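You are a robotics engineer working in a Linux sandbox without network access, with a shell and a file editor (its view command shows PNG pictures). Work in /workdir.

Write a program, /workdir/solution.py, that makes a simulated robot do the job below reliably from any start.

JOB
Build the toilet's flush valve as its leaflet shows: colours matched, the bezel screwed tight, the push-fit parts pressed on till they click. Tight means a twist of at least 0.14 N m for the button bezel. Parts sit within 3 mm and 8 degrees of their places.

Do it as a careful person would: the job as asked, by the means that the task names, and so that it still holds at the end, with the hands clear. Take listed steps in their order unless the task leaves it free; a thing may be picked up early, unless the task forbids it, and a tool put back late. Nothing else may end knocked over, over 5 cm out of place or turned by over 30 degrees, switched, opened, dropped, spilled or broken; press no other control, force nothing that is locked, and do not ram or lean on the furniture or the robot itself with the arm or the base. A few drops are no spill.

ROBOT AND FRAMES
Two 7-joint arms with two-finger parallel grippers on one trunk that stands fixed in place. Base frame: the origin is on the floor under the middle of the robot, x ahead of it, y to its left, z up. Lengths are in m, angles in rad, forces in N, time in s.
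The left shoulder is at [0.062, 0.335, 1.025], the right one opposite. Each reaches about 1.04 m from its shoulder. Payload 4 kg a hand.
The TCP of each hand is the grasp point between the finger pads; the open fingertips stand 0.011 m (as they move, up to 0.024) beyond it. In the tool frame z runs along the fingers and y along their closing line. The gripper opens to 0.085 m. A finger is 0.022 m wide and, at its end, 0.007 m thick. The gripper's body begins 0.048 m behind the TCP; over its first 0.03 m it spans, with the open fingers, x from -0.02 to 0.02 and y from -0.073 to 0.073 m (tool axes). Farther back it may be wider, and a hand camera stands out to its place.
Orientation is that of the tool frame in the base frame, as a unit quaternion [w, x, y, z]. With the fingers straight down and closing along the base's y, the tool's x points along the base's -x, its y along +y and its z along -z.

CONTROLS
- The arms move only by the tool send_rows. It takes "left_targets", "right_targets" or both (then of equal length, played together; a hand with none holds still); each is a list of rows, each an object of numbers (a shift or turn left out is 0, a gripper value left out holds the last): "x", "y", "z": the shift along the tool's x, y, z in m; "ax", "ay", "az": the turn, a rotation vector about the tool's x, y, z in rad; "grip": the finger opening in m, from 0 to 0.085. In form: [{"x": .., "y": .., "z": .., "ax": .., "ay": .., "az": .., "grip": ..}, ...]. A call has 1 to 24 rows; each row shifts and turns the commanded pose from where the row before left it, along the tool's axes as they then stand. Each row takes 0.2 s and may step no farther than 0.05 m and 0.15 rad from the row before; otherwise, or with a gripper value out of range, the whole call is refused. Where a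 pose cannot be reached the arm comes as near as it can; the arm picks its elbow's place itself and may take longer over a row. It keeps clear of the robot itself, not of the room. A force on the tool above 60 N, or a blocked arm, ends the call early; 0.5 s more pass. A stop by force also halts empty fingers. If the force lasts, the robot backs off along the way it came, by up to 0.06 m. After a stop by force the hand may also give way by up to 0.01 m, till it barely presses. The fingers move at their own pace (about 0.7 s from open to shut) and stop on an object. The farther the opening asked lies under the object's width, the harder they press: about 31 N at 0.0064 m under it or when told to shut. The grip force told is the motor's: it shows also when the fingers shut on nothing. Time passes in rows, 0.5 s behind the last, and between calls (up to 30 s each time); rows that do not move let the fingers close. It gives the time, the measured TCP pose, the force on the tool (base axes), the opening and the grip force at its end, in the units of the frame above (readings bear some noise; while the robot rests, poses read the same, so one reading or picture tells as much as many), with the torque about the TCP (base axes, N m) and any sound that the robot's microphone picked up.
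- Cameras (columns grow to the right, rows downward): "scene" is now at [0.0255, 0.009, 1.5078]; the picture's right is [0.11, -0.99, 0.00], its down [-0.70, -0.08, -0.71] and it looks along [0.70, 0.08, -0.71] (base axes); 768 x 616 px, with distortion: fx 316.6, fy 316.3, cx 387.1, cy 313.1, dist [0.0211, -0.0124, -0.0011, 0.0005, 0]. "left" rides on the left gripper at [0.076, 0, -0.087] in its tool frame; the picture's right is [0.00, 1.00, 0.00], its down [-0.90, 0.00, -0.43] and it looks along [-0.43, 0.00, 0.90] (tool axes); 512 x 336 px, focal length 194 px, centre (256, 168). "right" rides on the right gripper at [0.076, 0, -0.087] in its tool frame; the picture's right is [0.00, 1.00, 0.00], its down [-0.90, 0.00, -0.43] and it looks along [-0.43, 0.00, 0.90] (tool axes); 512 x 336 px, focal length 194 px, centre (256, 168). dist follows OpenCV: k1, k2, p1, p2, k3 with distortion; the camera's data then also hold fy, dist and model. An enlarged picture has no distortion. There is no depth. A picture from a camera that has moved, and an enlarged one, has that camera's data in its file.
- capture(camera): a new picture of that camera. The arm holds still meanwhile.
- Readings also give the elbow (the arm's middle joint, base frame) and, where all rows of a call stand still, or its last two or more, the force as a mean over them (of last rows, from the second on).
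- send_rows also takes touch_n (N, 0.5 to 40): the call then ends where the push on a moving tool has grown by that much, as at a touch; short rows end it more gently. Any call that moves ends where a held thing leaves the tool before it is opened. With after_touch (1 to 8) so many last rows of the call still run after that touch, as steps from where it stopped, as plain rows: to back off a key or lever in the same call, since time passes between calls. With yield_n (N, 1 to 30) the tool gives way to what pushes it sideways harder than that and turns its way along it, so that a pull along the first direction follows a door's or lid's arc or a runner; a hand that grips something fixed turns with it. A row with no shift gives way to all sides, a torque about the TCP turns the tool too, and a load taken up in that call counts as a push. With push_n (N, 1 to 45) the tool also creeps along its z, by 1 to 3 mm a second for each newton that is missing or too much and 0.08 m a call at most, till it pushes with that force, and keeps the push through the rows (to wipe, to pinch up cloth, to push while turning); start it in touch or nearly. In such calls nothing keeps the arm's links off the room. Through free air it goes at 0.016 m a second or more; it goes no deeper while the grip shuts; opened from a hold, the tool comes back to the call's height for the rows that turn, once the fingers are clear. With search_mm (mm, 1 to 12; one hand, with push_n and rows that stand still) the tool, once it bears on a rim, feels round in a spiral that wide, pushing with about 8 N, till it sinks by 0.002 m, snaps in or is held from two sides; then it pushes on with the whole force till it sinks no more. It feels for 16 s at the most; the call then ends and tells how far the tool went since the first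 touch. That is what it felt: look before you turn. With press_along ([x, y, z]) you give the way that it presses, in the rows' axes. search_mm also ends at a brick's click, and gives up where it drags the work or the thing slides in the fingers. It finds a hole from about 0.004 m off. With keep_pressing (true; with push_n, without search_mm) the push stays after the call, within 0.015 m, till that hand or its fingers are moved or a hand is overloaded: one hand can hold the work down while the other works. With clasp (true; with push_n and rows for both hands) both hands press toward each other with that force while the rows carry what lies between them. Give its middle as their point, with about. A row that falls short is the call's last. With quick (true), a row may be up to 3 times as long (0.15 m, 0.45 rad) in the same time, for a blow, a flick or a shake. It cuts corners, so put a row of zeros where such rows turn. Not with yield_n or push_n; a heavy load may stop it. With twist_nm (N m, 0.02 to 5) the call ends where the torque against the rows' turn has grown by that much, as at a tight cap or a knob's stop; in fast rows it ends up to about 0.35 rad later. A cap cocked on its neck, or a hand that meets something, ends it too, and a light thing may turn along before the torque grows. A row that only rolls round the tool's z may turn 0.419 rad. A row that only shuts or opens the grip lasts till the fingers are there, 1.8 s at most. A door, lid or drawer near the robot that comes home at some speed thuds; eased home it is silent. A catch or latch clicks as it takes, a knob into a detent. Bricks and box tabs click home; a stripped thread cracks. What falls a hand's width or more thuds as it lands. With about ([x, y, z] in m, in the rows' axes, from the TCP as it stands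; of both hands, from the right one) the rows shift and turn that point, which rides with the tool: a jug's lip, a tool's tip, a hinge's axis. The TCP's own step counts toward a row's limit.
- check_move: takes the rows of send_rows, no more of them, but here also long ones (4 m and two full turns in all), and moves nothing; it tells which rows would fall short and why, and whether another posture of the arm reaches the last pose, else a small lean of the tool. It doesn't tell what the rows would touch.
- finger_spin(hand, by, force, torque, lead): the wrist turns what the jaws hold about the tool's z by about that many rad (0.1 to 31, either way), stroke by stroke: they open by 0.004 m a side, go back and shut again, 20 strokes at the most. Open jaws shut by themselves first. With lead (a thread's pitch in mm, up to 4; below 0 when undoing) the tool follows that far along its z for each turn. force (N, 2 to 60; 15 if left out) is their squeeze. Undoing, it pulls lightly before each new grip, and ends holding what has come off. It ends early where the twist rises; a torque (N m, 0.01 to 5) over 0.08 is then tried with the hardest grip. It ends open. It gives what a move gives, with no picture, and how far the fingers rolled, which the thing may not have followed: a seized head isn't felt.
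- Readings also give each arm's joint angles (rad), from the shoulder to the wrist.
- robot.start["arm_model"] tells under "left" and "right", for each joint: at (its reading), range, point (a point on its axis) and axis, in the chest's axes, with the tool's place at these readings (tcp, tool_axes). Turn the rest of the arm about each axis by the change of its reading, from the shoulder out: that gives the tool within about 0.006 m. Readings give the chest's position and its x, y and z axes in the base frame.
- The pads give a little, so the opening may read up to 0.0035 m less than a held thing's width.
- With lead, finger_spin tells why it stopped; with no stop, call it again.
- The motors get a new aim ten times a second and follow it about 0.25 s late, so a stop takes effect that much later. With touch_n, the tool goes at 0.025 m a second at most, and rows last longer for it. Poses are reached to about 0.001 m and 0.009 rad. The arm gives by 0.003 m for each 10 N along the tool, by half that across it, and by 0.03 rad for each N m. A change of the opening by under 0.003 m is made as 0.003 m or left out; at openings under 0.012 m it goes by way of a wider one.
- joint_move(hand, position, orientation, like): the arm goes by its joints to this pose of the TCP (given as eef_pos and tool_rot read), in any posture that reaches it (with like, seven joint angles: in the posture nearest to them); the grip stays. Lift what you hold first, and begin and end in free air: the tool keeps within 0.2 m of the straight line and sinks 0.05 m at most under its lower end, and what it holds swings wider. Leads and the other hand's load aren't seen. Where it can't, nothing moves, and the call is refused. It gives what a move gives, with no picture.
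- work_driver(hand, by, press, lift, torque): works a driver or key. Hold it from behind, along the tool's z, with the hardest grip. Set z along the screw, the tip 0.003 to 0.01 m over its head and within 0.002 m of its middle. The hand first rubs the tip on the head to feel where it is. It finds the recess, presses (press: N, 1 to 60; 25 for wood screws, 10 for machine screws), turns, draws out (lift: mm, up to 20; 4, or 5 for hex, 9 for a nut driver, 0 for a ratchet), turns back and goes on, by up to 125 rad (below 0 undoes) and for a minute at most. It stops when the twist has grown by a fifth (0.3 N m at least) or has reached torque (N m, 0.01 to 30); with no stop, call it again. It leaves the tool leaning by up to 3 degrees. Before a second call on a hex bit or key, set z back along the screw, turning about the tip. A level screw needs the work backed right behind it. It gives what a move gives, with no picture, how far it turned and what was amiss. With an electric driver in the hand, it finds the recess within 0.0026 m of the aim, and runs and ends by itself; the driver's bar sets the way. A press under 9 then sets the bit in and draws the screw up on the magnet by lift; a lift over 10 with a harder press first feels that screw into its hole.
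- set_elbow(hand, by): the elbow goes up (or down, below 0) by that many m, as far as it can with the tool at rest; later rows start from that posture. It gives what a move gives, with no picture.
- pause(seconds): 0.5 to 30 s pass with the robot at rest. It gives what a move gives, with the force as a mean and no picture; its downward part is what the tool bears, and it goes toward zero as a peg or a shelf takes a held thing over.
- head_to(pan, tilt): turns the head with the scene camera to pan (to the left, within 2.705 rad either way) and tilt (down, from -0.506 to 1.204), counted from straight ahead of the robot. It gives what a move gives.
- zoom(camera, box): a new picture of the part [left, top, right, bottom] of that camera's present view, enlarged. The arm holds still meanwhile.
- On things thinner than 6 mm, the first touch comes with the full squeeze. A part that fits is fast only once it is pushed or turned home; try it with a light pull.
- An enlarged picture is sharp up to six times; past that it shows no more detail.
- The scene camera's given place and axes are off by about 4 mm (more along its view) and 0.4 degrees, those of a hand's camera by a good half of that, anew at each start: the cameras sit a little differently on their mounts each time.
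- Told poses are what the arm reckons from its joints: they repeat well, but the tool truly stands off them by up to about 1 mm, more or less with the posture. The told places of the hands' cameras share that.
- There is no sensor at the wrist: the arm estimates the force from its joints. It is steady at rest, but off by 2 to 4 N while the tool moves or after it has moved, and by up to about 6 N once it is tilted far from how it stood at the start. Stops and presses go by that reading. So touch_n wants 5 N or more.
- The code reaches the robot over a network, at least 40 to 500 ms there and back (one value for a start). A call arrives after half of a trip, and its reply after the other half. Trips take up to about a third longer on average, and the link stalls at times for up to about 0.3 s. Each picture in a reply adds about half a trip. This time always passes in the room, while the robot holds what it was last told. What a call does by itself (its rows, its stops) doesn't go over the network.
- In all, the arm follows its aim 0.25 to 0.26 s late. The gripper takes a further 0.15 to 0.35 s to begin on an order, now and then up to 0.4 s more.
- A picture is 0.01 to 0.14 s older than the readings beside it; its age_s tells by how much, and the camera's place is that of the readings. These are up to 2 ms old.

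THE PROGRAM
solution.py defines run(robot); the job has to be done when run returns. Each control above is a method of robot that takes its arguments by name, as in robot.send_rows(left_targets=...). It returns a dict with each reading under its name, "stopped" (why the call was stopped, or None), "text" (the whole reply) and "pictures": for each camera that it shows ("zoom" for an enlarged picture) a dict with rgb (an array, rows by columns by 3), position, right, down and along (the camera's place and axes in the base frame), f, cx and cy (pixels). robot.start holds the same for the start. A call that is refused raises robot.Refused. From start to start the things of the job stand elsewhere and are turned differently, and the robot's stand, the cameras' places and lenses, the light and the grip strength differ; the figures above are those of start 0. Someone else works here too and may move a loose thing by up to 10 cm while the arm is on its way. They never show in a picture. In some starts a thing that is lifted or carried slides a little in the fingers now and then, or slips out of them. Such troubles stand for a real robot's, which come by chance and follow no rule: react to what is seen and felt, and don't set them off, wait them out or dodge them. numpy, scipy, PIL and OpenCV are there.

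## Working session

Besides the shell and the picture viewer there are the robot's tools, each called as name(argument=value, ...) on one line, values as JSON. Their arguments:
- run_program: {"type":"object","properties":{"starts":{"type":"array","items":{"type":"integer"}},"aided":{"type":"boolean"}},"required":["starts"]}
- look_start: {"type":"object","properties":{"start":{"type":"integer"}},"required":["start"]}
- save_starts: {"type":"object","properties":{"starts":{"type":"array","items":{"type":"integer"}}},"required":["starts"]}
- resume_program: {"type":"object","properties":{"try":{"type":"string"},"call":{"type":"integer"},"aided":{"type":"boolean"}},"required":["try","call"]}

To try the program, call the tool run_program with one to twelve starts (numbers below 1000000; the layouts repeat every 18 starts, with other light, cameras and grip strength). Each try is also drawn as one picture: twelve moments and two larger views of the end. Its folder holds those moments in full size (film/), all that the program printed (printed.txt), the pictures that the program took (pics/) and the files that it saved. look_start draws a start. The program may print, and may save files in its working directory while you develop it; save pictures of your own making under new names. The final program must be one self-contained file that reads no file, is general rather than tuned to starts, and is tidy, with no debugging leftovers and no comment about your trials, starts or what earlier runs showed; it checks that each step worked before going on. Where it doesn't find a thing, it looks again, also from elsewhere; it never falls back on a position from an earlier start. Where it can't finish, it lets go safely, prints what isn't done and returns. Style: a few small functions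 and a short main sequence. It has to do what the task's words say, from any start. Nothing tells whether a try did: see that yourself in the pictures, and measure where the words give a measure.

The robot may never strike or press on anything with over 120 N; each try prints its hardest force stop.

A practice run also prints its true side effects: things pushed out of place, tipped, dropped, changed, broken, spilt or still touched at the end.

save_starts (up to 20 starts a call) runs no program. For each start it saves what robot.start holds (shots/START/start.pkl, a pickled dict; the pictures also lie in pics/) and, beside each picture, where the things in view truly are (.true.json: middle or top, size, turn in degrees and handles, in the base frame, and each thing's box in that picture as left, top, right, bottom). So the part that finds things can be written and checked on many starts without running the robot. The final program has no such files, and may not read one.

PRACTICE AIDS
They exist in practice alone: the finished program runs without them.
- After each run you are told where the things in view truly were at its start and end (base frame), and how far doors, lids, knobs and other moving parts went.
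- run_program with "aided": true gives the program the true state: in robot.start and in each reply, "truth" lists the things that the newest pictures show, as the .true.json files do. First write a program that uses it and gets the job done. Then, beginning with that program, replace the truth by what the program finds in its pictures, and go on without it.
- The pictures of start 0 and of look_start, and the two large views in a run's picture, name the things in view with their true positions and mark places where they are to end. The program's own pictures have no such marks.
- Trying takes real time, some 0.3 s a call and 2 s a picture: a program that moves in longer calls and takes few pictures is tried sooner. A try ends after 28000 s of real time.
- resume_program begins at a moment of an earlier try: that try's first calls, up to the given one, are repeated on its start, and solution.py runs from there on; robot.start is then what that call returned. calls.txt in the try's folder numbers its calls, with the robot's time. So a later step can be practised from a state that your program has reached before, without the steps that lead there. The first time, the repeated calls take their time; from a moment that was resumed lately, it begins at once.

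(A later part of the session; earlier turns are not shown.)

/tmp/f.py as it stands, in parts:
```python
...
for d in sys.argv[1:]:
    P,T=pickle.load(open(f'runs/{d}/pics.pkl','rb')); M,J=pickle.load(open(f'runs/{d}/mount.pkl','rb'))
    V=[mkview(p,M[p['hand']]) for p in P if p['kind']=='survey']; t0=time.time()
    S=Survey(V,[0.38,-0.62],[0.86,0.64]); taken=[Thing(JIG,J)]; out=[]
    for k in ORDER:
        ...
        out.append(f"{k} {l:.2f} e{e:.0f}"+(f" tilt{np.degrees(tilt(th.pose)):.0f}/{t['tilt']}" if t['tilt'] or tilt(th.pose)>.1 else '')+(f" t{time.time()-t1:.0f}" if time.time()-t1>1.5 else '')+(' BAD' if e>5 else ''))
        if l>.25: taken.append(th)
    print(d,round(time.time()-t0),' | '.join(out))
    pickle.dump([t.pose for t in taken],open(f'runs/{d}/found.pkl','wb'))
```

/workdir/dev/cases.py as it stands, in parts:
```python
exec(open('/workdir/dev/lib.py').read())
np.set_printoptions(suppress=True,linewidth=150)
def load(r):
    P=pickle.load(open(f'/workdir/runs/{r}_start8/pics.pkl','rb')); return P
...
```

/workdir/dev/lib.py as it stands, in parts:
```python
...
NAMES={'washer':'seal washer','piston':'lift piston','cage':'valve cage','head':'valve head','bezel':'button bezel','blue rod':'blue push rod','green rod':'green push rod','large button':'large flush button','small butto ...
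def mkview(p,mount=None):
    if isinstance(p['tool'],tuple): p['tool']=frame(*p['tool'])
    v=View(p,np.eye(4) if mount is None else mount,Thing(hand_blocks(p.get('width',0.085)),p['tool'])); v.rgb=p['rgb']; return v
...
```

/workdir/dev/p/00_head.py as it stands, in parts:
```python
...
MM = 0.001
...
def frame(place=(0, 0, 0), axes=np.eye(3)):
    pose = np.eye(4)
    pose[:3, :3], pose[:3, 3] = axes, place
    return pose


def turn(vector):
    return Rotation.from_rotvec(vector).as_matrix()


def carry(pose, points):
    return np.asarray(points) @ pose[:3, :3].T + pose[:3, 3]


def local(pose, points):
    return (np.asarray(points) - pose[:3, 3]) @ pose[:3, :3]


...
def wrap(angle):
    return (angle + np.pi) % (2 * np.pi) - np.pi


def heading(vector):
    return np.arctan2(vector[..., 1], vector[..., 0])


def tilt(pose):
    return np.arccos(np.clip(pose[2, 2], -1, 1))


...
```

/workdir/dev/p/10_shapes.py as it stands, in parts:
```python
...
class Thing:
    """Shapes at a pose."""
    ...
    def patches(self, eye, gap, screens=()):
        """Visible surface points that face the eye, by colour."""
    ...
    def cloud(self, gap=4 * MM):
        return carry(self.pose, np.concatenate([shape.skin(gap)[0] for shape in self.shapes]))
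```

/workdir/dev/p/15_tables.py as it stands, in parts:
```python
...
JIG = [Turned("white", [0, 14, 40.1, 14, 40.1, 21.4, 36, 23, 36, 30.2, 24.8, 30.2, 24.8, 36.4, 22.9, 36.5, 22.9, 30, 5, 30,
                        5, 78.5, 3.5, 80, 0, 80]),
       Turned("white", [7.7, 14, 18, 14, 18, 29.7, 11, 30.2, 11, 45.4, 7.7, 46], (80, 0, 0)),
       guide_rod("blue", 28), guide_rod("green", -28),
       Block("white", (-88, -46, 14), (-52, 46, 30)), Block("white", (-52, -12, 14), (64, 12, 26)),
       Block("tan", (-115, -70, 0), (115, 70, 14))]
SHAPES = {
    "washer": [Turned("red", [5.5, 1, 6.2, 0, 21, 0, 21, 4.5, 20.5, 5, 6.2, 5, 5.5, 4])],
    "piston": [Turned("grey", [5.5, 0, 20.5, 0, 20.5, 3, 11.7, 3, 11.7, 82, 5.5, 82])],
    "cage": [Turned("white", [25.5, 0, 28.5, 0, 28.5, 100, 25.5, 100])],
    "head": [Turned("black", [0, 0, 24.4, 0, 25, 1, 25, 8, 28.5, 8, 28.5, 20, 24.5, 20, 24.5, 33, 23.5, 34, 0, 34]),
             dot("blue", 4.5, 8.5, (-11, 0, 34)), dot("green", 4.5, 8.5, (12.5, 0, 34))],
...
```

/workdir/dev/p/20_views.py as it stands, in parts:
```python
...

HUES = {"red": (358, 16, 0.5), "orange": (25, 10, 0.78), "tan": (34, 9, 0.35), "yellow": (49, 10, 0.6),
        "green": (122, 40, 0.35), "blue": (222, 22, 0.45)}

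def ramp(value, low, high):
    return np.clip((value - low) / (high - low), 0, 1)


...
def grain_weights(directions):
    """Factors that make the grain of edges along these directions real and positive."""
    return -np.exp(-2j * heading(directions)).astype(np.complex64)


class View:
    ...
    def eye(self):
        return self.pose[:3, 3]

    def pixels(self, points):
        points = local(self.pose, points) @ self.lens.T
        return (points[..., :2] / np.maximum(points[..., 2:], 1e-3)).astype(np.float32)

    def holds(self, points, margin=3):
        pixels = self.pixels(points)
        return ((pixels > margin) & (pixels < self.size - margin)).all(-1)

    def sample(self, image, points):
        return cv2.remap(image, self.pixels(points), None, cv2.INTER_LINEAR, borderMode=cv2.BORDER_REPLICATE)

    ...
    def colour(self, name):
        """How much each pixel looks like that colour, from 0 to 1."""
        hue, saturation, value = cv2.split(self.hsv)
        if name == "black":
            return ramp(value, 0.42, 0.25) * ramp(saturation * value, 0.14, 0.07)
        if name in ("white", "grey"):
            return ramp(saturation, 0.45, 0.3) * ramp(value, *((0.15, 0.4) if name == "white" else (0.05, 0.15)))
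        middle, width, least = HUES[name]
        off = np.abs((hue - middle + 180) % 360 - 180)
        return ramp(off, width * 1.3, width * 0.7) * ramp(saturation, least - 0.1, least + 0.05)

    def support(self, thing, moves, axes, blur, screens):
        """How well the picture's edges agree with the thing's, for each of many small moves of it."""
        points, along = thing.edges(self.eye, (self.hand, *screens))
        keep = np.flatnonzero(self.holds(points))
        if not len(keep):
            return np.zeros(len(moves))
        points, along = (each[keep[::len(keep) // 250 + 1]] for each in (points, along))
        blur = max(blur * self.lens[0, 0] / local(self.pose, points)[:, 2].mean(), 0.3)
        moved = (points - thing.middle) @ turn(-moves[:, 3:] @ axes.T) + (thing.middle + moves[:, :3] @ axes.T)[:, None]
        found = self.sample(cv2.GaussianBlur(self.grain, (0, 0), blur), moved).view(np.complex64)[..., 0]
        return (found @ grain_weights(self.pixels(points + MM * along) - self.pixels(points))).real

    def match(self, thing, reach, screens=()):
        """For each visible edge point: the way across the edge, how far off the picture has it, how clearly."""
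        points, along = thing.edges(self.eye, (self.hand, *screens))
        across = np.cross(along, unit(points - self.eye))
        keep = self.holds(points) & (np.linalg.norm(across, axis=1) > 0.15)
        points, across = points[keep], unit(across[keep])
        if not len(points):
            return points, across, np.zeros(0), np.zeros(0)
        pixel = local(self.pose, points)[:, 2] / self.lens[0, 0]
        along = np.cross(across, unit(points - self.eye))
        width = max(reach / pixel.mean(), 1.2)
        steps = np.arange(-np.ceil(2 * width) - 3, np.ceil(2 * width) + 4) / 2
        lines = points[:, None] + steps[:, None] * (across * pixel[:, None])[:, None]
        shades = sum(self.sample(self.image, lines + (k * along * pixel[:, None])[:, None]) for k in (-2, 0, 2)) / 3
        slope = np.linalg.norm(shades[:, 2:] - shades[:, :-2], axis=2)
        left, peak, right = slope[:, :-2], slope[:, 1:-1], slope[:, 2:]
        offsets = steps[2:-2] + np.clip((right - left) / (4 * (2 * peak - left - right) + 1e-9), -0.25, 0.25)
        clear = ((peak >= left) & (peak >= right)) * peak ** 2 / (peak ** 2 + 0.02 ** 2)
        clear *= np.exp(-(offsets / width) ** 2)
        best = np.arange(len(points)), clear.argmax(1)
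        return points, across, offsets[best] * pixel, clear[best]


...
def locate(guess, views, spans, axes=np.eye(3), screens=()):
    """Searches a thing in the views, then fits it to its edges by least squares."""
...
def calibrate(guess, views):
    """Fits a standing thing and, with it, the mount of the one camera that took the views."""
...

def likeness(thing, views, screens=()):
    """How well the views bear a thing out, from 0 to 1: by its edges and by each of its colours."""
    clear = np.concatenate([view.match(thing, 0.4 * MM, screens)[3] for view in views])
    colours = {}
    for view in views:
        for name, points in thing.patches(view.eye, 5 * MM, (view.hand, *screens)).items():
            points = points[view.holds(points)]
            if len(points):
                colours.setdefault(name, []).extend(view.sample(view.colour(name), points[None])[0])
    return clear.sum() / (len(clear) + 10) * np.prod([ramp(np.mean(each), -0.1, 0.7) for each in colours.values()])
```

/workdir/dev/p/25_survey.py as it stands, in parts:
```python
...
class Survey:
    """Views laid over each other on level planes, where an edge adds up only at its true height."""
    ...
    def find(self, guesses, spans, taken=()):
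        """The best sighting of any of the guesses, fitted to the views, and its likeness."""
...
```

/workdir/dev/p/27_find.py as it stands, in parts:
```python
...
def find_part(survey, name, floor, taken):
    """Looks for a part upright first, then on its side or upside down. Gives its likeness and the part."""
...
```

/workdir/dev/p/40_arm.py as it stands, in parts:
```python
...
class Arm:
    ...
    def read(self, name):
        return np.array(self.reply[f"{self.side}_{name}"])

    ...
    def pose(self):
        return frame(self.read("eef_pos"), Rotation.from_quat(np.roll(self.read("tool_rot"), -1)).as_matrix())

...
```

run_program(starts=[0,5,6,9,10,16,14], aided=true)

```text
start 0: the program ran to its end; ended at 145 s after 86 calls; force stops 0; side effects: none; picture: runs/023_start0/film.png
truly, at the start (base frame, m): flush valve outlet middle [0.667, 0.155, 0.876], turned 28.0 degrees; seal washer middle [0.602, 0.364, 0.843], turned -92.0 degrees; lift piston middle [0.676, 0.433, 0.873], turned 111.0 degrees; blue float middle [0.71, -0.163, 0.854], turned -78.0 degrees; blue push rod middle [0.614, -0.22, 0.852], turned 145.0 degrees; green float middle [0.684, -0.108, 0.847], turned 4.0 degrees; green push rod middle [0.65, -0.324, 0.842], turned 146.0 degrees; valve cage middle [0.707, 0.515, 0.861], turned 140.0 degrees; valve head middle [0.607, 0.534, 0.849], turned -92.0 degrees; button bezel middle [0.605, 0.449, 0.841], turned -92.0 degrees; overflow tube middle [0.694, 0.336, 0.879], turned -119.0 degrees; overflow funnel middle [0.596, -0.081, 0.85], turned 24.0 degrees; float stop middle [0.641, -0.156, 0.838], turned 20.0 degrees; float stop middle [0.687, -0.04, 0.834], turned -19.0 degrees; large flush button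 middle [0.672, -0.268, 0.842], turned -95.0 degrees; small flush button middle [0.735, -0.288, 0.842], turned -158.0 degrees
truly, at the end (base frame, m): flush valve outlet middle [0.667, 0.155, 0.876], turned 28.0 degrees; seal washer middle [0.602, 0.364, 0.843], turned -92.0 degrees; lift piston middle [0.676, 0.433, 0.873], turned 111.0 degrees; blue float middle [0.71, -0.163, 0.854], turned -78.0 degrees; blue push rod middle [0.614, -0.22, 0.852], turned 145.0 degrees; green float middle [0.684, -0.108, 0.847], turned 4.0 degrees; green push rod middle [0.65, -0.324, 0.842], turned 146.0 degrees; valve cage middle [0.707, 0.515, 0.861], turned 140.0 degrees; valve head middle [0.607, 0.534, 0.849], turned -92.0 degrees; button bezel middle [0.605, 0.449, 0.841], turned -92.0 degrees; overflow tube middle [0.694, 0.336, 0.879], turned -119.0 degrees; overflow funnel middle [0.596, -0.081, 0.85], turned 24.0 degrees; float stop middle [0.641, -0.156, 0.838], turned 20.0 degrees; float stop middle [0.687, -0.04, 0.834], turned -19.0 degrees; large flush button middle [0.672, -0.268, 0.842], turned -95.0 degrees; small flush button middle [0.735, -0.288, 0.842], turned -158.0 degrees
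cpu 7 pics 24

start 5: the program ran to its end; ended at 119 s after 86 calls; force stops 0; side effects: none; picture: runs/023_start5/film.png
truly, at the start (base frame, m): flush valve outlet middle [0.588, -0.031, 0.876], turned 113.0 degrees; seal washer middle [0.508, 0.186, 0.843], turned -94.0 degrees; lift piston middle [0.615, 0.264, 0.873], turned -94.0 degrees; blue float middle [0.563, -0.231, 0.85], turned -143.0 degrees; blue push rod middle [0.679, -0.471, 0.833], turned -32.0 degrees; green float middle [0.57, -0.335, 0.847], turned 6.0 degrees; green push rod middle [0.472, -0.508, 0.852], turned -147.0 degrees; valve cage middle [0.62, 0.349, 0.882], turned -94.0 degrees; valve head middle [0.532, 0.349, 0.849], turned 99.0 degrees; button bezel middle [0.513, 0.271, 0.841], turned -94.0 degrees; overflow tube middle [0.623, 0.155, 0.879], turned 0.0 degrees; overflow funnel middle [0.624, -0.34, 0.85], turned 176.0 degrees; float stop middle [0.519, -0.301, 0.838], turned -124.0 degrees; float stop middle [0.588, -0.388, 0.838], turned -34.0 degrees; large flush button middle [0.647, -0.389, 0.842], turned 8.0 degrees; small flush button middle [0.577, -0.472, 0.842], turned 149.0 degrees
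truly, at the end (base frame, m): flush valve outlet middle [0.588, -0.031, 0.876], turned 113.0 degrees; seal washer middle [0.508, 0.186, 0.843], turned -94.0 degrees; lift piston middle [0.615, 0.264, 0.873], turned -94.0 degrees; blue float middle [0.563, -0.231, 0.85], turned -143.0 degrees; blue push rod middle [0.679, -0.471, 0.833], turned -32.0 degrees; green float middle [0.57, -0.335, 0.847], turned 6.0 degrees; green push rod middle [0.472, -0.508, 0.852], turned -147.0 degrees; valve cage middle [0.62, 0.349, 0.882], turned -94.0 degrees; valve head middle [0.532, 0.349, 0.849], turned 99.0 degrees; button bezel middle [0.513, 0.271, 0.841], turned -94.0 degrees; overflow tube middle [0.623, 0.155, 0.879], turned 0.0 degrees; overflow funnel middle [0.624, -0.34, 0.85], turned 176.0 degrees; float stop middle [0.519, -0.301, 0.838], turned -124.0 degrees; float stop middle [0.588, -0.388, 0.838], turned -34.0 degrees; large flush button middle [0.647, -0.389, 0.842], turned 8.0 degrees; small flush button middle [0.577, -0.472, 0.842], turned 149.0 degrees
cpu 7 pics 24

start 6: the program ran to its end; ended at 149 s after 86 calls; force stops 0; side effects: none; picture: runs/023_start6/film.png
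truly, at the start (base frame, m): flush valve outlet middle [0.658, 0.195, 0.876], turned 16.0 degrees; seal washer middle [0.637, 0.382, 0.843], turned -90.0 degrees; lift piston middle [0.719, 0.47, 0.873], turned -20.0 degrees; blue float middle [0.698, -0.189, 0.854], turned 163.0 degrees; blue push rod middle [0.594, -0.132, 0.852], turned 132.0 degrees; green float middle [0.695, -0.033, 0.843], turned -99.0 degrees; green push rod middle [0.696, -0.314, 0.852], turned 92.0 degrees; valve cage middle [0.738, 0.552, 0.882], turned -90.0 degrees; valve head middle [0.636, 0.552, 0.849], turned -90.0 degrees; button bezel middle [0.637, 0.467, 0.841], turned -90.0 degrees; overflow tube middle [0.722, 0.356, 0.846], turned 92.0 degrees; overflow funnel middle [0.724, -0.098, 0.85], turned -90.0 degrees; float stop middle [0.67, -0.084, 0.838], turned 95.0 degrees; float stop middle [0.596, -0.035, 0.834], turned 88.0 degrees; large flush button middle [0.667, -0.277, 0.842], turned -127.0 degrees; small flush button middle [0.578, -0.2, 0.842], turned -79.0 degrees
truly, at the end (base frame, m): flush valve outlet middle [0.658, 0.195, 0.876], turned 16.0 degrees; seal washer middle [0.637, 0.382, 0.843], turned -90.0 degrees; lift piston middle [0.719, 0.47, 0.873], turned -20.0 degrees; blue float middle [0.698, -0.189, 0.854], turned 163.0 degrees; blue push rod middle [0.594, -0.132, 0.852], turned 132.0 degrees; green float middle [0.695, -0.033, 0.843], turned -99.0 degrees; green push rod middle [0.696, -0.314, 0.852], turned 92.0 degrees; valve cage middle [0.738, 0.552, 0.882], turned -90.0 degrees; valve head middle [0.636, 0.552, 0.849], turned -90.0 degrees; button bezel middle [0.637, 0.467, 0.841], turned -90.0 degrees; overflow tube middle [0.722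, 0.356, 0.846], turned 92.0 degrees; overflow funnel middle [0.724, -0.098, 0.85], turned -90.0 degrees; float stop middle [0.67, -0.084, 0.838], turned 95.0 degrees; float stop middle [0.596, -0.035, 0.834], turned 88.0 degrees; large flush button middle [0.667, -0.277, 0.842], turned -127.0 degrees; small flush button middle [0.578, -0.2, 0.842], turned -79.0 degrees
cpu 6 pics 24

start 9: the program ran to its end; ended at 126 s after 86 calls; force stops 0; side effects: none; picture: runs/023_start9/film.png
truly, at the start (base frame, m): flush valve outlet middle [0.603, 0.029, 0.876], turned 73.0 degrees; seal washer middle [0.572, 0.279, 0.843], turned -89.0 degrees; lift piston middle [0.674, 0.365, 0.873], turned -89.0 degrees; blue float middle [0.596, -0.268, 0.854], turned 12.0 degrees; blue push rod middle [0.689, -0.273, 0.852], turned -118.0 degrees; green float middle [0.609, -0.2, 0.847], turned -90.0 degrees; green push rod middle [0.544, -0.38, 0.852], turned 107.0 degrees; valve cage middle [0.685, 0.438, 0.86], turned 45.0 degrees; valve head middle [0.571, 0.449, 0.849], turned -89.0 degrees; button bezel middle [0.563, 0.367, 0.841], turned 87.0 degrees; overflow tube middle [0.674, 0.28, 0.879], turned -89.0 degrees; overflow funnel middle [0.672, -0.22, 0.85], turned -28.0 degrees; float stop middle [0.552, -0.215, 0.838], turned -90.0 degrees; float stop middle [0.589, -0.131, 0.834], turned 116.0 degrees; large flush button middle [0.675, -0.399, 0.842], turned -79.0 degrees; small flush button middle [0.611, -0.375, 0.842], turned -114.0 degrees
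truly, at the end (base frame, m): flush valve outlet middle [0.603, 0.029, 0.876], turned 73.0 degrees; seal washer middle [0.572, 0.279, 0.843], turned -89.0 degrees; lift piston middle [0.674, 0.365, 0.873], turned -89.0 degrees; blue float middle [0.596, -0.268, 0.854], turned 12.0 degrees; blue push rod middle [0.689, -0.273, 0.852], turned -118.0 degrees; green float middle [0.609, -0.2, 0.847], turned -90.0 degrees; green push rod middle [0.544, -0.38, 0.852], turned 107.0 degrees; valve cage middle [0.685, 0.438, 0.86], turned 45.0 degrees; valve head middle [0.571, 0.449, 0.849], turned -89.0 degrees; button bezel middle [0.563, 0.367, 0.841], turned 87.0 degrees; overflow tube middle [0.674, 0.28, 0.879], turned -89.0 degrees; overflow funnel middle [0.672, -0.22, 0.85], turned -28.0 degrees; float stop middle [0.552, -0.215, 0.838], turned -90.0 degrees; float stop middle [0.589, -0.131, 0.834], turned 116.0 degrees; large flush button middle [0.675, -0.399, 0.842], turned -79.0 degrees; small flush button middle [0.611, -0.375, 0.842], turned -114.0 degrees
cpu 7 pics 24

start 10: the program ran to its end; ended at 125 s after 86 calls; force stops 0; side effects: none; picture: runs/023_start10/film.png
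truly, at the start (base frame, m): flush valve outlet middle [0.666, 0.045, 0.876], turned 171.0 degrees; seal washer middle [0.631, 0.303, 0.843], turned -82.0 degrees; lift piston middle [0.721, 0.401, 0.873], turned -82.0 degrees; blue float middle [0.683, -0.218, 0.854], turned -111.0 degrees; blue push rod middle [0.666, -0.312, 0.852], turned 132.0 degrees; green float middle [0.659, -0.15, 0.847], turned -90.0 degrees; green push rod middle [0.753, -0.276, 0.852], turned 162.0 degrees; valve cage middle [0.692, 0.495, 0.86], turned 68.0 degrees; valve head middle [0.608, 0.471, 0.849], turned -82.0 degrees; button bezel middle [0.648, 0.388, 0.841], turned 133.0 degrees; overflow tube middle [0.732, 0.317, 0.879], turned -82.0 degrees; overflow funnel middle [0.724, -0.148, 0.85], turned -90.0 degrees; float stop middle [0.71, -0.089, 0.834], turned 141.0 degrees; float stop middle [0.602, -0.215, 0.838], turned -90.0 degrees; large flush button middle [0.603, -0.274, 0.842], turned 83.0 degrees; small flush button middle [0.692, -0.358, 0.842], turned 153.0 degrees
truly, at the end (base frame, m): flush valve outlet middle [0.666, 0.045, 0.876], turned 171.0 degrees; seal washer middle [0.631, 0.303, 0.843], turned -82.0 degrees; lift piston middle [0.721, 0.401, 0.873], turned -82.0 degrees; blue float middle [0.683, -0.218, 0.854], turned -111.0 degrees; blue push rod middle [0.666, -0.312, 0.852], turned 132.0 degrees; green float middle [0.659, -0.15, 0.847], turned -90.0 degrees; green push rod middle [0.753, -0.276, 0.852], turned 162.0 degrees; valve cage middle [0.692, 0.495, 0.86], turned 68.0 degrees; valve head middle [0.608, 0.471, 0.849], turned -82.0 degrees; button bezel middle [0.648, 0.388, 0.841], turned 133.0 degrees; overflow tube middle [0.732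, 0.317, 0.879], turned -82.0 degrees; overflow funnel middle [0.724, -0.148, 0.85], turned -90.0 degrees; float stop middle [0.71, -0.089, 0.834], turned 141.0 degrees; float stop middle [0.602, -0.215, 0.838], turned -90.0 degrees; large flush button middle [0.603, -0.274, 0.842], turned 83.0 degrees; small flush button middle [0.692, -0.358, 0.842], turned 153.0 degrees
cpu 7 pics 24

start 16: the program ran to its end; ended at 149 s after 86 calls; force stops 0; side effects: none; picture: runs/023_start16/film.png
truly, at the start (base frame, m): flush valve outlet middle [0.554, -0.055, 0.876], turned -123.0 degrees; seal washer middle [0.51, 0.15, 0.843], turned -89.0 degrees; lift piston middle [0.574, 0.221, 0.873], turned -165.0 degrees; blue float middle [0.572, -0.377, 0.854], turned -11.0 degrees; blue push rod middle [0.502, -0.509, 0.852], turned 94.0 degrees; green float middle [0.542, -0.31, 0.847], turned -3.0 degrees; green push rod middle [0.55, -0.503, 0.852], turned -71.0 degrees; valve cage middle [0.604, 0.139, 0.882], turned -29.0 degrees; valve head middle [0.524, 0.331, 0.849], turned -70.0 degrees; button bezel middle [0.508, 0.235, 0.841], turned -89.0 degrees; overflow tube middle [0.639, 0.211, 0.879], turned -128.0 degrees; overflow funnel middle [0.63, -0.33, 0.85], turned -99.0 degrees; float stop middle [0.57, -0.234, 0.834], turned -119.0 degrees; float stop middle [0.499, -0.379, 0.838], turned -99.0 degrees; large flush button middle [0.536, -0.421, 0.842], turned -4.0 degrees; small flush button middle [0.575, -0.428, 0.842], turned 155.0 degrees
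truly, at the end (base frame, m): flush valve outlet middle [0.554, -0.055, 0.876], turned -123.0 degrees; seal washer middle [0.51, 0.15, 0.843], turned -89.0 degrees; lift piston middle [0.574, 0.221, 0.873], turned -165.0 degrees; blue float middle [0.572, -0.377, 0.854], turned -11.0 degrees; blue push rod middle [0.502, -0.509, 0.852], turned 94.0 degrees; green float middle [0.542, -0.31, 0.847], turned -3.0 degrees; green push rod middle [0.55, -0.503, 0.852], turned -71.0 degrees; valve cage middle [0.604, 0.139, 0.882], turned -29.0 degrees; valve head middle [0.524, 0.331, 0.849], turned -70.0 degrees; button bezel middle [0.508, 0.235, 0.841], turned -89.0 degrees; overflow tube middle [0.639, 0.211, 0.879], turned -128.0 degrees; overflow funnel middle [0.63, -0.33, 0.85], turned -99.0 degrees; float stop middle [0.57, -0.234, 0.834], turned -119.0 degrees; float stop middle [0.499, -0.379, 0.838], turned -99.0 degrees; large flush button middle [0.536, -0.421, 0.842], turned -4.0 degrees; small flush button middle [0.575, -0.428, 0.842], turned 155.0 degrees
cpu 7 pics 24

start 14: the program ran to its end; ended at 129 s after 86 calls; force stops 0; side effects: none; picture: runs/023_start14/film.png
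truly, at the start (base frame, m): flush valve outlet middle [0.679, -0.079, 0.876], turned 127.0 degrees; seal washer middle [0.599, 0.167, 0.843], turned -96.0 degrees; lift piston middle [0.709, 0.241, 0.873], turned -96.0 degrees; blue float middle [0.716, -0.376, 0.854], turned -18.0 degrees; blue push rod middle [0.75, -0.483, 0.852], turned -33.0 degrees; green float middle [0.653, -0.321, 0.847], turned -10.0 degrees; green push rod middle [0.746, -0.423, 0.852], turned 156.0 degrees; valve cage middle [0.718, 0.326, 0.882], turned -96.0 degrees; valve head middle [0.616, 0.336, 0.849], turned -96.0 degrees; button bezel middle [0.608, 0.251, 0.841], turned -96.0 degrees; overflow tube middle [0.677, 0.146, 0.879], turned -39.0 degrees; overflow funnel middle [0.724, -0.298, 0.85], turned -90.0 degrees; float stop middle [0.71, -0.245, 0.834], turned 37.0 degrees; float stop middle [0.601, -0.246, 0.834], turned 157.0 degrees; large flush button middle [0.607, -0.473, 0.842], turned 165.0 degrees; small flush button middle [0.676, -0.505, 0.842], turned 167.0 degrees
truly, at the end (base frame, m): flush valve outlet middle [0.679, -0.079, 0.876], turned 127.0 degrees; seal washer middle [0.599, 0.167, 0.843], turned -96.0 degrees; lift piston middle [0.709, 0.241, 0.873], turned -96.0 degrees; blue float middle [0.716, -0.376, 0.854], turned -18.0 degrees; blue push rod middle [0.75, -0.483, 0.852], turned -33.0 degrees; green float middle [0.653, -0.321, 0.847], turned -10.0 degrees; green push rod middle [0.746, -0.423, 0.852], turned 156.0 degrees; valve cage middle [0.718, 0.326, 0.882], turned -96.0 degrees; valve head middle [0.616, 0.336, 0.849], turned -96.0 degrees; button bezel middle [0.608, 0.251, 0.841], turned -96.0 degrees; overflow tube middle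 [0.677, 0.146, 0.879], turned -39.0 degrees; overflow funnel middle [0.724, -0.298, 0.85], turned -90.0 degrees; float stop middle [0.71, -0.245, 0.834], turned 37.0 degrees; float stop middle [0.601, -0.246, 0.834], turned 157.0 degrees; large flush button middle [0.607, -0.473, 0.842], turned 165.0 degrees; small flush button middle [0.676, -0.505, 0.842], turned 167.0 degrees
cpu 7 pics 24
```

```bash
cd /workdir; cat >> dev/lib.py <<'E'
np.set_printoptions(suppress=True,linewidth=170)
def loadrun(d):
    P=pickle.load(open(f'/workdir/runs/{d}/pics.pkl','rb')); T={}
    for p in P:
        for t in p.get('truth') or []: T[t['name']+str(t['centre'])]=t
    return P,list(T.values())
E
cat > /tmp/s.py <<'E'
exec(open('/workdir/dev/lib.py').read())
for d in sys.argv[1:]:
    P,T=loadrun(d); M={'left':np.eye(4),'right':np.eye(4)}
    V=[mkview(p,M[p['hand']]) for p in P[:18]]; t0=time.time()
    S=Survey(V,[0.4,-0.3],[0.85,0.4])
    l,jig=S.find([Thing(JIG,frame([0,0,.828],turn([0,0,y]))) for y in np.radians(np.arange(0,360,3))],[4,4,4,0,0,4])
    tj=[t for t in T if t['name']=='flush valve outlet'][0]
    print(d,'jig',round(l,2),((jig.pose[:3,3]-[*tj['centre'][:2],.828])*1e3).round(1),round(time.time()-t0,1))
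    for h in M:
        W=[mkview(p,M[h]) for p in P if p['hand']==h]; W=[v for v in W if v.holds(jig.cloud()).mean()>.7]
        j=calibrate(jig,W)
        print('  ',h,((j.pose[:3,3]-[*tj['centre'][:2],.828])*1e3).round(1),round(np.degrees(wrap(heading(j.pose[:3,0])-np.radians(tj['yaw']))),1),(M[h][:3,3]*1e3).round(1),(Rotation.from_matrix(M[h][:3,:3]).as_rotvec()*1e3).round(1),[int(100*likeness(j,[w])) for w in W],[round(1e3*float(np.linalg.norm(locate(j,[w],[3,3,0,0,0,0],w.pose[:3,:3]).middle-j.middle)),1) for w in W])
    pickle.dump((M,j.pose),open(f'runs/{d}/mount.pkl','wb'))
E
export OMP_NUM_THREADS=1; (python3 /tmp/s.py 023_start{0,5,6,9} > /tmp/o1 & python3 /tmp/s.py 023_start{10,14,16} > /tmp/o2; wait); cat /tmp/o1 /tmp/o2
```

```text
023_start0 jig 0.17 [-0.6 -1.4  3. ] 6.0
   left [-1.9  0.6 -0.3] 0.6 [-2.2 -1.1  2.9] [-4.3 -0.2  1. ] [62, 21, 4, 56, 27, 15, 24, 67, 67, 66] [0.4, 0.2, 0.2, 0.6, 0.4, 0.0, 1.0, 0.1, 0.2, 0.1]
   right [-1.3 -1.   0.8] 0.5 [3.3 0.1 5.1] [-1.1  1.1 -0.9] [49, 16, 70, 68, 71] [0.1, 0.1, 0.0, 0.2, 0.0]
023_start5 jig 0.1 [-3.7  0.6 -2.4] 6.3
   left [ 0.1 -0.7 -0.4] -0.4 [ 3.6  1.2 -4.5] [2.4 0.5 0.4] [62, 73, 73, 64, 78, 71, 72] [0.4, 0.3, 0.4, 0.3, 0.1, 0.1, 0.1]
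   right [-1.4  1.1  1.8] -0.2 [ 0.3 -0.8 -4.2] [ 2.6 -0.8 -0.5] [20, 3, 37, 42, 62, 66, 67] [0.1, 0.5, 0.5, 0.4, 0.1, 0.1, 0.1]
023_start6 jig 0.48 [0.  1.3 2.6] 5.3
   left [-0.4 -0.3  0.4] 0.0 [1.6 1.1 3.1] [ 2.7 -0.7  3.4] [57, 36, 24, 73, 56, 68, 66, 47, 69, 76, 74] [0.3, 0.3, 0.3, 0.4, 0.1, 0.4, 0.2, 0.1, 0.2, 0.1, 0.2]
   right [ 0.2 -1.1 -1.4] 0.0 [-1.5 -0.8 -0.6] [-3.8  1.  -0.4] [36, 2, 65, 67, 67] [0.4, 0.4, 0.2, 0.1, 0.2]
023_start9 jig 0.29 [-0.7 -0.9 -2.9] 5.4
   left [ 0.2 -1.  -0.5] 0.4 [ 0.5 -2.   1.8] [-4.   2.1 -0.8] [53, 22, 68, 44, 45, 67, 72, 74] [0.4, 0.2, 0.1, 0.1, 0.3, 0.2, 0.1, 0.1]
   right [-0.  -1.1 -0.3] 0.3 [-0.9  0.6 -3.4] [2.6 2.7 0.5] [34, 31, 54, 48, 72, 71, 74] [0.2, 0.1, 0.2, 0.2, 0.0, 0.1, 0.1]
023_start10 jig 0.55 [ 2.7 -0.6 -1.5] 6.2
   left [ 1.6 -1.4 -2.4] -0.2 [-1.4  0.1  1.4] [-3.3  6.2 -1.8] [73, 72, 75, 76, 69, 80, 74, 75, 77] [0.5, 0.5, 0.4, 0.5, 0.2, 0.1, 0.2, 0.2, 0.1]
   right [ 0.2 -1.8  1. ] -0.2 [-1.1 -1.1 -5.5] [-4.   3.   0.9] [74, 64, 74, 66, 74, 73, 74] [0.2, 0.1, 0.4, 0.2, 0.2, 0.3, 0.1]
023_start14 jig 0.58 [ 0.8 -0.5  1.3] 6.1
   left [-0.7 -1.4  0.5] -0.3 [ 2.6 -0.9 -3.4] [ 1.1 -4.7  2.2] [39, 53, 31, 62, 69, 69, 70] [1.0, 0.5, 0.3, 0.8, 0.0, 0.2, 0.1]
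   right [-1.3 -1.3  1.7] -0.4 [-0.6  3.   0.1] [ 2.4  3.6 -2.1] [67, 21, 67, 62, 42, 48, 68, 70, 69] [0.2, 0.2, 0.0, 0.5, 0.1, 0.1, 0.1, 0.1, 0.1]
023_start16 jig 0.28 [ 2.9  1.  -1.1] 6.2
   left [-0.3  2.6 -0.4] 0.3 [-1.9  1.8 -3.6] [ 1.  -0.7 -1.3] [69, 50, 62, 73, 70, 74] [0.1, 0.2, 0.2, 0.2, 0.1, 0.1]
   right [-0.5  0.8  0.8] 0.3 [-0.4  4.5  1.8] [ 2.1 -0.6 -2.1] [11, 43, 43, 8, 59, 61, 64] [0.2, 0.4, 0.1, 0.2, 0.1, 0.2, 0.1]
```

```bash
cd /workdir; sed -i "s/P,T=pickle.load(open(f'runs\/{d}\/pics.pkl','rb'))/P,T=loadrun(d)/; s/for p in P if p\['kind'\]=='survey'/for p in P[:18]/; s/pickle.dump(\[t.pose for t in taken\]/pickle.dump(good/; s/taken=\[Thing(JIG,J)\];/taken=[Thing(JIG,J)]; good=[];/; s/        if l>.25: taken.append(th)/        if l>.25: taken.append(th)\n        if e<6: good.append((k,th.pose))/" /tmp/f.py; export OMP_NUM_THREADS=1; (python3 /tmp/f.py 023_start{0,5,6,9} > /tmp/o1 & python3 /tmp/f.py 023_start{10,14,16} > /tmp/o2; wait); cat /tmp/o1 /tmp/o2
cat > /tmp/col.py <<'E'
exec(open('/workdir/dev/lib.py').read())
S={}
for d in sys.argv[1:]:
    P,T=loadrun(d); M,J=pickle.load(open(f'runs/{d}/mount.pkl','rb')); G=pickle.load(open(f'runs/{d}/found.pkl','rb'))
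    th=[('jig',Thing(JIG,J))]+[(k,Thing(SHAPES[k],p)) for k,p in G]
    for p in P:
        v=mkview(p,M[p['hand']])
        for k,t in th:
            if v.holds(t.cloud(.008)).mean()<.9: continue
            for c,pts in t.patches(v.eye,.004,[v.hand]).items():
                pts=pts[v.holds(pts)]
                if len(pts):
                    h=v.sample(v.hsv,pts[None])[0]; h[:,0]=(h[:,0]+30)%360-30
                    S.setdefault((c,k),[]).append([*np.median(h,0),v.sample(v.colour(c),pts[None]).mean()])
for k in sorted(S):
    q=np.percentile(S[k],[2,15,50,98],axis=0).T; print(k,len(S[k]),q[0].round(),q[1].round(2),q[2].round(2),q[3].round(2))
E
python3 /tmp/col.py 023_start{0,5,6,9,10,14,16}
```

```text
023_start0 34 cage 0.61 e4 tilt90/90 t8 | head 0.46 e2 tilt178/0 t9 | bezel 0.61 e3 | tube 0.50 e4 | piston 0.63 e2 t2 | blue float 0.60 e2 | green float 0.63 e2 | funnel 0.64 e2 | washer 0.56 e4 | large button 0.65 e1 | small button 0.61 e3 | blue rod 0.66 e1 | green rod 0.69 e2 tilt124/118 t5 | stop 0.73 e1 | stop 0.52 e164 BAD
023_start5 26 cage 0.73 e2 t3 | head 0.71 e1 t5 | bezel 0.72 e3 | tube 0.67 e1 | piston 0.81 e1 t2 | blue float 0.60 e3 | green float 0.60 e3 | funnel 0.56 e6 BAD | washer 0.79 e1 | large button 0.59 e4 | small button 0.54 e1 | blue rod 0.56 e787 tilt86/84 t2 BAD | green rod 0.57 e2 | stop 0.54 e202 BAD | stop 0.40 e1 t4
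023_start6 21 cage 0.64 e4 t3 | head 0.73 e1 t5 | bezel 0.67 e3 | tube 0.64 e2 tilt90/90 t4 | piston 0.73 e2 | blue float 0.59 e3 | green float 0.63 e2 | funnel 0.66 e2 | washer 0.65 e4 | large button 0.59 e3 | small button 0.62 e2 | blue rod 0.65 e2 | green rod 0.65 e3 | stop 0.73 e2 | stop 0.55 e1
023_start9 21 cage 0.68 e3 tilt91/90 t6 | head 0.70 e1 t3 | bezel 0.63 e3 | tube 0.59 e1 | piston 0.70 e1 | blue float 0.66 e1 | green float 0.63 e2 | funnel 0.73 e1 | washer 0.63 e2 | large button 0.68 e2 | small button 0.60 e2 | blue rod 0.71 e1 | green rod 0.75 e1 | stop 0.55 e212 BAD | stop 0.52 e2
023_start10 24 cage 0.72 e2 tilt90/90 t8 | head 0.76 e3 t4 | bezel 0.69 e5 | tube 0.70 e2 | piston 0.76 e3 t2 | blue float 0.66 e5 | green float 0.70 e3 | funnel 0.76 e3 | washer 0.78 e3 | large button 0.66 e2 | small button 0.71 e5 | blue rod 0.72 e3 | green rod 0.72 e3 | stop 0.76 e3 | stop 0.61 e2
023_start14 21 cage 0.58 e3 t3 | head 0.53 e2 t5 | bezel 0.67 e2 | tube 0.56 e3 | piston 0.68 e3 t2 | blue float 0.63 e3 t2 | green float 0.63 e3 | funnel 0.70 e4 | washer 0.62 e3 | large button 0.63 e2 | small button 0.68 e3 | blue rod 0.67 e3 | green rod 0.69 e3 | stop 0.76 e4 | stop 0.64 e4
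023_start16 20 cage 0.54 e3 t3 | head 0.69 e3 t5 | bezel 0.63 e2 | tube 0.60 e4 | piston 0.75 e3 | blue float 0.60 e4 | green float 0.60 e3 | funnel 0.60 e3 | washer 0.67 e4 | large button 0.54 e0 | small button 0.51 e5 BAD | blue rod 0.63 e1 | green rod 0.60 e5 BAD | stop 0.57 e2 | stop 0.53 e181 BAD
('black', 'head') 38 [ 63. 118. 228. 240.] [0.1  0.12 0.17 0.29] [0.06 0.12 0.23 0.48] [0.27 0.38 0.74 0.85]
('blue', 'blue float') 59 [222. 222. 224. 225.] [0.73 0.78 0.81 0.88] [0.41 0.49 0.6  0.82] [0.9  0.92 0.96 0.99]
('blue', 'blue rod') 50 [223. 225. 226. 229.] [0.44 0.63 0.69 0.79] [0.4  0.48 0.58 0.78] [0.57 0.76 0.81 0.9 ]
('blue', 'head') 33 [220. 221. 224. 227.] [0.3  0.47 0.68 0.81] [0.38 0.57 0.67 0.88] [0.05 0.79 1.   1.  ]
('blue', 'jig') 90 [225. 226. 228. 242.] [0.23 0.35 0.55 0.75] [0.31 0.43 0.55 0.72] [0.1  0.41 0.71 0.96]
('blue', 'large button') 57 [223. 224. 225. 229.] [0.5  0.62 0.72 0.84] [0.48 0.53 0.63 0.79] [0.59 0.72 0.84 1.  ]
('green', 'green float') 62 [119. 121. 123. 126.] [0.52 0.56 0.6  0.67] [0.33 0.41 0.52 0.74] [0.89 0.92 0.95 0.98]
('green', 'green rod') 47 [109. 117. 121. 124.] [0.36 0.47 0.54 0.61] [0.33 0.39 0.47 0.65] [0.57 0.73 0.82 0.92]
('green', 'head') 33 [100. 116. 123. 131.] [0.29 0.33 0.48 0.58] [0.29 0.48 0.59 0.84] [0.26 0.53 0.99 1.  ]
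('green', 'jig') 90 [ 85.  98. 111. 121.] [0.19 0.37 0.55 0.61] [0.26 0.37 0.47 0.68] [0.22 0.49 0.76 0.98]
('green', 'small button') 55 [113. 114. 118. 121.] [0.3  0.4  0.45 0.54] [0.38 0.45 0.52 0.71] [0.33 0.66 0.84 1.  ]
('grey', 'piston') 51 [ 20. 217. 228. 290.] [0.04 0.07 0.09 0.18] [0.31 0.37 0.49 0.75] [0.91 0.95 0.97 1.  ]
('orange', 'stop') 111 [20. 22. 24. 30.] [0.57 0.74 0.81 0.88] [0.57 0.66 0.76 0.97] [0.15 0.4  0.69 0.96]
('red', 'washer') 57 [2. 3. 3. 5.] [0.69 0.72 0.77 0.81] [0.58 0.66 0.76 0.97] [0.82 0.88 0.91 0.95]
('tan', 'jig') 90 [29. 30. 34. 38.] [0.44 0.48 0.51 0.61] [0.56 0.62 0.74 0.94] [0.87 0.92 0.94 0.97]
('white', 'cage') 40 [ 19.  27.  32. 222.] [0.01 0.02 0.04 0.18] [0.36 0.46 0.78 0.99] [0.61 0.71 0.92 1.  ]
('white', 'jig') 90 [19. 28. 35. 87.] [0.01 0.03 0.04 0.15] [0.64 0.71 0.83 1.  ] [0.92 0.95 0.98 1.  ]
('white', 'tube') 59 [ 21.  25.  32. 231.] [0.01 0.03 0.05 0.14] [0.44 0.6  0.78 0.99] [0.68 0.82 0.93 1.  ]
('yellow', 'funnel') 56 [41. 43. 44. 47.] [0.73 0.78 0.82 0.9 ] [0.34 0.44 0.53 0.7 ] [0.57 0.7  0.81 0.9 ]
```

```bash
cd /workdir; python3 - <<'E'
s=open('/workdir/dev/p/20_views.py').read()
s=s.replace('''        clear *= np.exp(-(offsets / width) ** 2)
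        best = np.arange(len(points)), clear.argmax(1)
''','''        found = self.sample(self.grain, lines[:, 2:-2]).view(np.complex64)[..., 0]
        clear *= np.exp(-(offsets / width) ** 2) * ramp(np.cos(np.angle(found * self.ways(points, along)[:, None])), 0, 0.9)
        best = np.arange(len(points)), clear.argmax(1)
''')
s=s.replace('''        return (found @ grain_weights(self.pixels(points + MM * along) - self.pixels(points))).real
''','''        return (found @ self.ways(points, along)).real
''')
s=s.replace('''    def support(''','''    def ways(self, points, along):
        return grain_weights(self.pixels(points + MM * along) - self.pixels(points))

    def support(''')
a=s.index('def likeness')
s=s[:a]+'''def likeness(thing, views, screens=()):
    """How well the views bear a thing out, from 0 to 1: by its edges of every direction, and by its colours."""
    clear, ways, colours = [], [], {}
    for view in views:
        points, across, _, found = view.match(thing, 0.4 * MM, screens)
        clear.extend(found)
        ways.extend(view.ways(points, across))
        for name, points in thing.patches(view.eye, 4 * MM, (view.hand, *screens)).items():
            points = points[view.holds(points)]
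            if len(points):
                colours.setdefault(name, []).extend(view.sample(view.colour(name), points[None])[0])
    weights = np.maximum(np.outer(np.exp(2j * np.pi * np.arange(6) / 6), ways).real, 0) ** 2
    edges = weights @ clear / (weights.sum(1) + 1)
    return (edges.mean() + edges.min()) / 2 * min([1, *(ramp(np.mean(each), -0.1, 0.5) for each in colours.values())])
'''
s=s.replace('''"orange": (25, 10, 0.78)''','''"orange": (24, 10, 0.7)''').replace('"yellow": (49, 10, 0.6)','"yellow": (45, 10, 0.65)').replace('"green": (122, 40, 0.35), "blue": (222, 22, 0.45)','"green": (118, 40, 0.27), "blue": (225, 20, 0.35)').replace('"red": (358, 16, 0.5)','"red": (2, 14, 0.5)')
s=s.replace("return ramp(value, 0.42, 0.25) * ramp(saturation * value, 0.14, 0.07)","return ramp(value, 0.6, 0.35) * ramp(saturation * value, 0.16, 0.08)")
open('/workdir/dev/p/20_views.py','w').write(s)
s=open('/workdir/dev/p/25_survey.py').read()
s=s.replace("count=4","count=6")
open('/workdir/dev/p/25_survey.py','w').write(s)
E
cat > /tmp/f.py <<'E'
exec(open('/workdir/dev/lib.py').read())
ORDER=['cage','head','bezel','tube','piston','blue float','green float','funnel','washer','large button','small button','blue rod','green rod','stop','stop']
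for d in sys.argv[1:]:
    P,T=loadrun(d); M,J=pickle.load(open(f'runs/{d}/mount.pkl','rb'))
    V=[mkview(p,M[p['hand']]) for p in P[:18]]; t0=time.time()
    S=Survey(V,[0.38,-0.62],[0.86,0.64]); taken=[Thing(JIG,J)]; out=[]; good=[]; SURE=.5
    for k in ORDER:
        t1=time.time(); l,th=find_part(S,k,J[2,3],taken)
        if th is None: out.append(k+' NONE'); continue
        c=th.cloud(); c=local(th.pose,c); c=carry(th.pose,[0,0,(c[:,2].max()+c[:,2].min())/2])
        t=min([t for t in T if t['name']==NAMES[k]],key=lambda t:np.linalg.norm(c-t['centre'])); e=(c-t['centre'])*1e3
        out.append(f"{k} {l*100:.0f} {e.round().astype(int)}".replace('  ',' ')+(f" tilt{np.degrees(tilt(th.pose)):.0f}/{t['tilt']}" if t['tilt'] or tilt(th.pose)>.1 else '')+(' BAD' if np.linalg.norm(e)>7 else ''))
        if l>.25: taken.append(th)
        if np.linalg.norm(e)<7: good.append((k,th.pose))
    print(d,round(time.time()-t0),'|'.join(out))
    pickle.dump(good,open(f'runs/{d}/found.pkl','wb'))
    if os.environ.get('FALSE'):
        SURE=1; taken=[Thing(JIG,J)]+[Thing(SHAPES[k],p) for k,p in good]; out=[]
        for k in ORDER[:-1]:
            l,th=find_part(S,k,J[2,3],taken)
            if l>.3: out.append(f"{k} {l*100:.0f} t{np.degrees(tilt(th.pose)):.0f} {(th.middle*1e3).round()}")
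        print('   false','|'.join(out))
E
sed -i '1s/^/import os\n/' /tmp/f.py; export OMP_NUM_THREADS=1 FALSE=1; (python3 /tmp/f.py 023_start{0,5,6,9} > /tmp/o1 & python3 /tmp/f.py 023_start{10,14,16} > /tmp/o2; wait); cat /tmp/o1 /tmp/o2
```

```text
Still running in the background as job /tmp/bash_jobs.1000/4cb625aae888 (pid 3478).
```

```bash
cat /tmp/o1 /tmp/o2 | sed 's/\[ /[/g'
```

```text
023_start0 38 cage 53 [-4 0 2] tilt89/90|head 63 [-2 -1 0]|bezel 53 [-3 0 0]|tube 51 [-3 1 1]|piston 59 [-2 0 0]|blue float 59 [0 0 1]|green float 59 [0 -1 0]|funnel 62 [-1 0 -1]|washer 53 [-2 -1 1]|large button 55 [-1 -1 1]|small button 46 [-1 -1 1]|blue rod 59 [-1 -1 0]|green rod 45 [-1 -1 0] tilt123/118|stop 69 [-1 0 -2]|stop 68 [0 0 1]
   false piston 32 t94 [818. -459.  858.]|small button 38 t121 [826.  56. 840.]|stop 34 t0 [849. -66. 849.]
023_start5 39 cage 69 [-1 0 0]|head 76 [0 0 0]|bezel 70 [0 0 -2]|tube 58 [-1 0 1]|piston 77 [-1 0 0]|blue float 59 [-1 1 1]|green float 57 [0 1 2]|funnel 56 [-1 2 6]|washer 70 [-1 0 1]|large button 52 [0 2 1]|small button 43 [-1 0 2]|blue rod 34 [-1 1 5] tilt82/84|green rod 45 [-1 0 1]|stop 66 [-1 1 0]|stop 63 [-1 1 0]
   false bezel 31 t0 [818. 399. 842.]|tube 33 t89 [754. -515.  853.]|piston 30 t112 [823. -482.  857.]|large button 35 t170 [730. -139.  838.]|small button 43 t169 [727. -138.  836.]|stop 36 t0 [748. -264.  842.]
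023_start6 34 cage 63 [-1 -1 4]|head 71 [0 0 1]|bezel 62 [-1 -1 2]|tube 64 [-1 -1 3] tilt90/90|piston 69 [-1 0 2]|blue float 56 [2 -2 -1]|green float 61 [0 -2 0]|funnel 67 [0 -2 0]|washer 66 [-1 0 3]|large button 49 [0 -2 -1]|small button 46 [0 -2 -1]|blue rod 56 [0 -2 -1]|green rod 55 [1 -3 -2]|stop 72 [0 -1 0]|stop 70 [0 -2 0]
   false tube 31 t91 [585. -271.  836.]|large button 38 t165 [831.  58. 836.]|small button 42 t118 [828.  54. 840.]|stop 45 t0 [830.  59. 831.]
023_start9 30 cage 61 [-1 0 2] tilt91/90|head 70 [-1 0 -1]|bezel 58 [-1 -1 -2]|tube 57 [-1 0 1]|piston 62 [-1 -1 0]|blue float 66 [-1 -1 1]|green float 62 [0 -1 1]|funnel 70 [-1 -1 -1]|washer 61 [0 -1 1]|large button 54 [0 -2 -1]|small button 49 [-1 -1 1]|blue rod 61 [0 -1 -1]|green rod 66 [0 -1 0]|stop 73 [0 -1 0]|stop 69 [0 -2 1]
   false piston 31 t92 [769. -403.  854.]|large button 41 t165 [781. -42. 834.]|small button 41 t125 [613. -384.  838.]|stop 49 t0 [778. -41. 833.]
023_start10 28 cage 63 [2 -1 0] tilt90/90|head 74 [2 0 -3]|bezel 67 [2 0 -4]|tube 69 [2 0 -2]|piston 73 [2 0 -2]|blue float 67 [1 -1 3]|green float 63 [1 -1 2]|funnel 70 [0 -1 2]|washer 77 [3 -1 -1]|large button 54 [0 -2 2]|small button 57 [0 -1 3]|blue rod 65 [1 -2 2]|green rod 63 [1 -2 3]|stop 77 [1 -1 1]|stop 68 [1 -2 0]
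   false tube 34 t87 [813. -367.  855.]|large button 39 t128 [608. -286.  841.]|small button 39 t118 [827.  13. 842.]|green rod 30 t0 [832. -151.  856.]|stop 59 t0 [830.   8. 832.]
023_start14 24 cage 58 [0 -2 1]|head 65 [1 -1 1]|bezel 62 [0 -1 -1]|tube 55 [-2 -2 2]|piston 62 [0 -1 1]|blue float 64 [-1 -1 3]|green float 64 [0 -1 4]|funnel 69 [-1 -1 3]|washer 59 [0 -2 2]|large button 57 [-1 -2 1]|small button 57 [0 -2 3]|blue rod 57 [1 -1 2]|green rod 61 [0 -1 2]|stop 71 [-1 -2 3]|stop 70 [-1 -1 4]
   false cage 30 t81 [835. -497.  868.]|tube 38 t87 [813. -517.  851.]|large button 35 t175 [827. -141.  834.]|small button 34 t122 [827. -144.  843.]|blue rod 53 t0 [749. -483.  859.]|green rod 54 t0 [745. -424.  858.]|stop 50 t0 [828. -141.  835.]
023_start16 35 cage 55 [-1 3 0]|head 66 [-1 2 2]|bezel 60 [-1 1 0]|tube 57 [-2 3 1]|piston 71 [-1 3 1]|blue float 57 [-1 0 3]|green float 56 [-1 1 2]|funnel 56 [-1 0 3]|washer 61 [-1 1 2]|large button 44 [-1 1 3]|small button 43 [-34  1 -2] tilt121/0 BAD|blue rod 55 [-1 0 1]|green rod 49 [-1 2 5]|stop 63 [0 1 -1]|stop 63 [-1 0 2]
   false cage 30 t72 [791. -496.  870.]|bezel 30 t180 [819. 401. 840.]|tube 38 t91 [718. -516.  846.]|piston 30 t108 [822. -479.  854.]|small button 43 t121 [542. -430.  838.]|stop 37 t0 [749. -265.  841.]
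```

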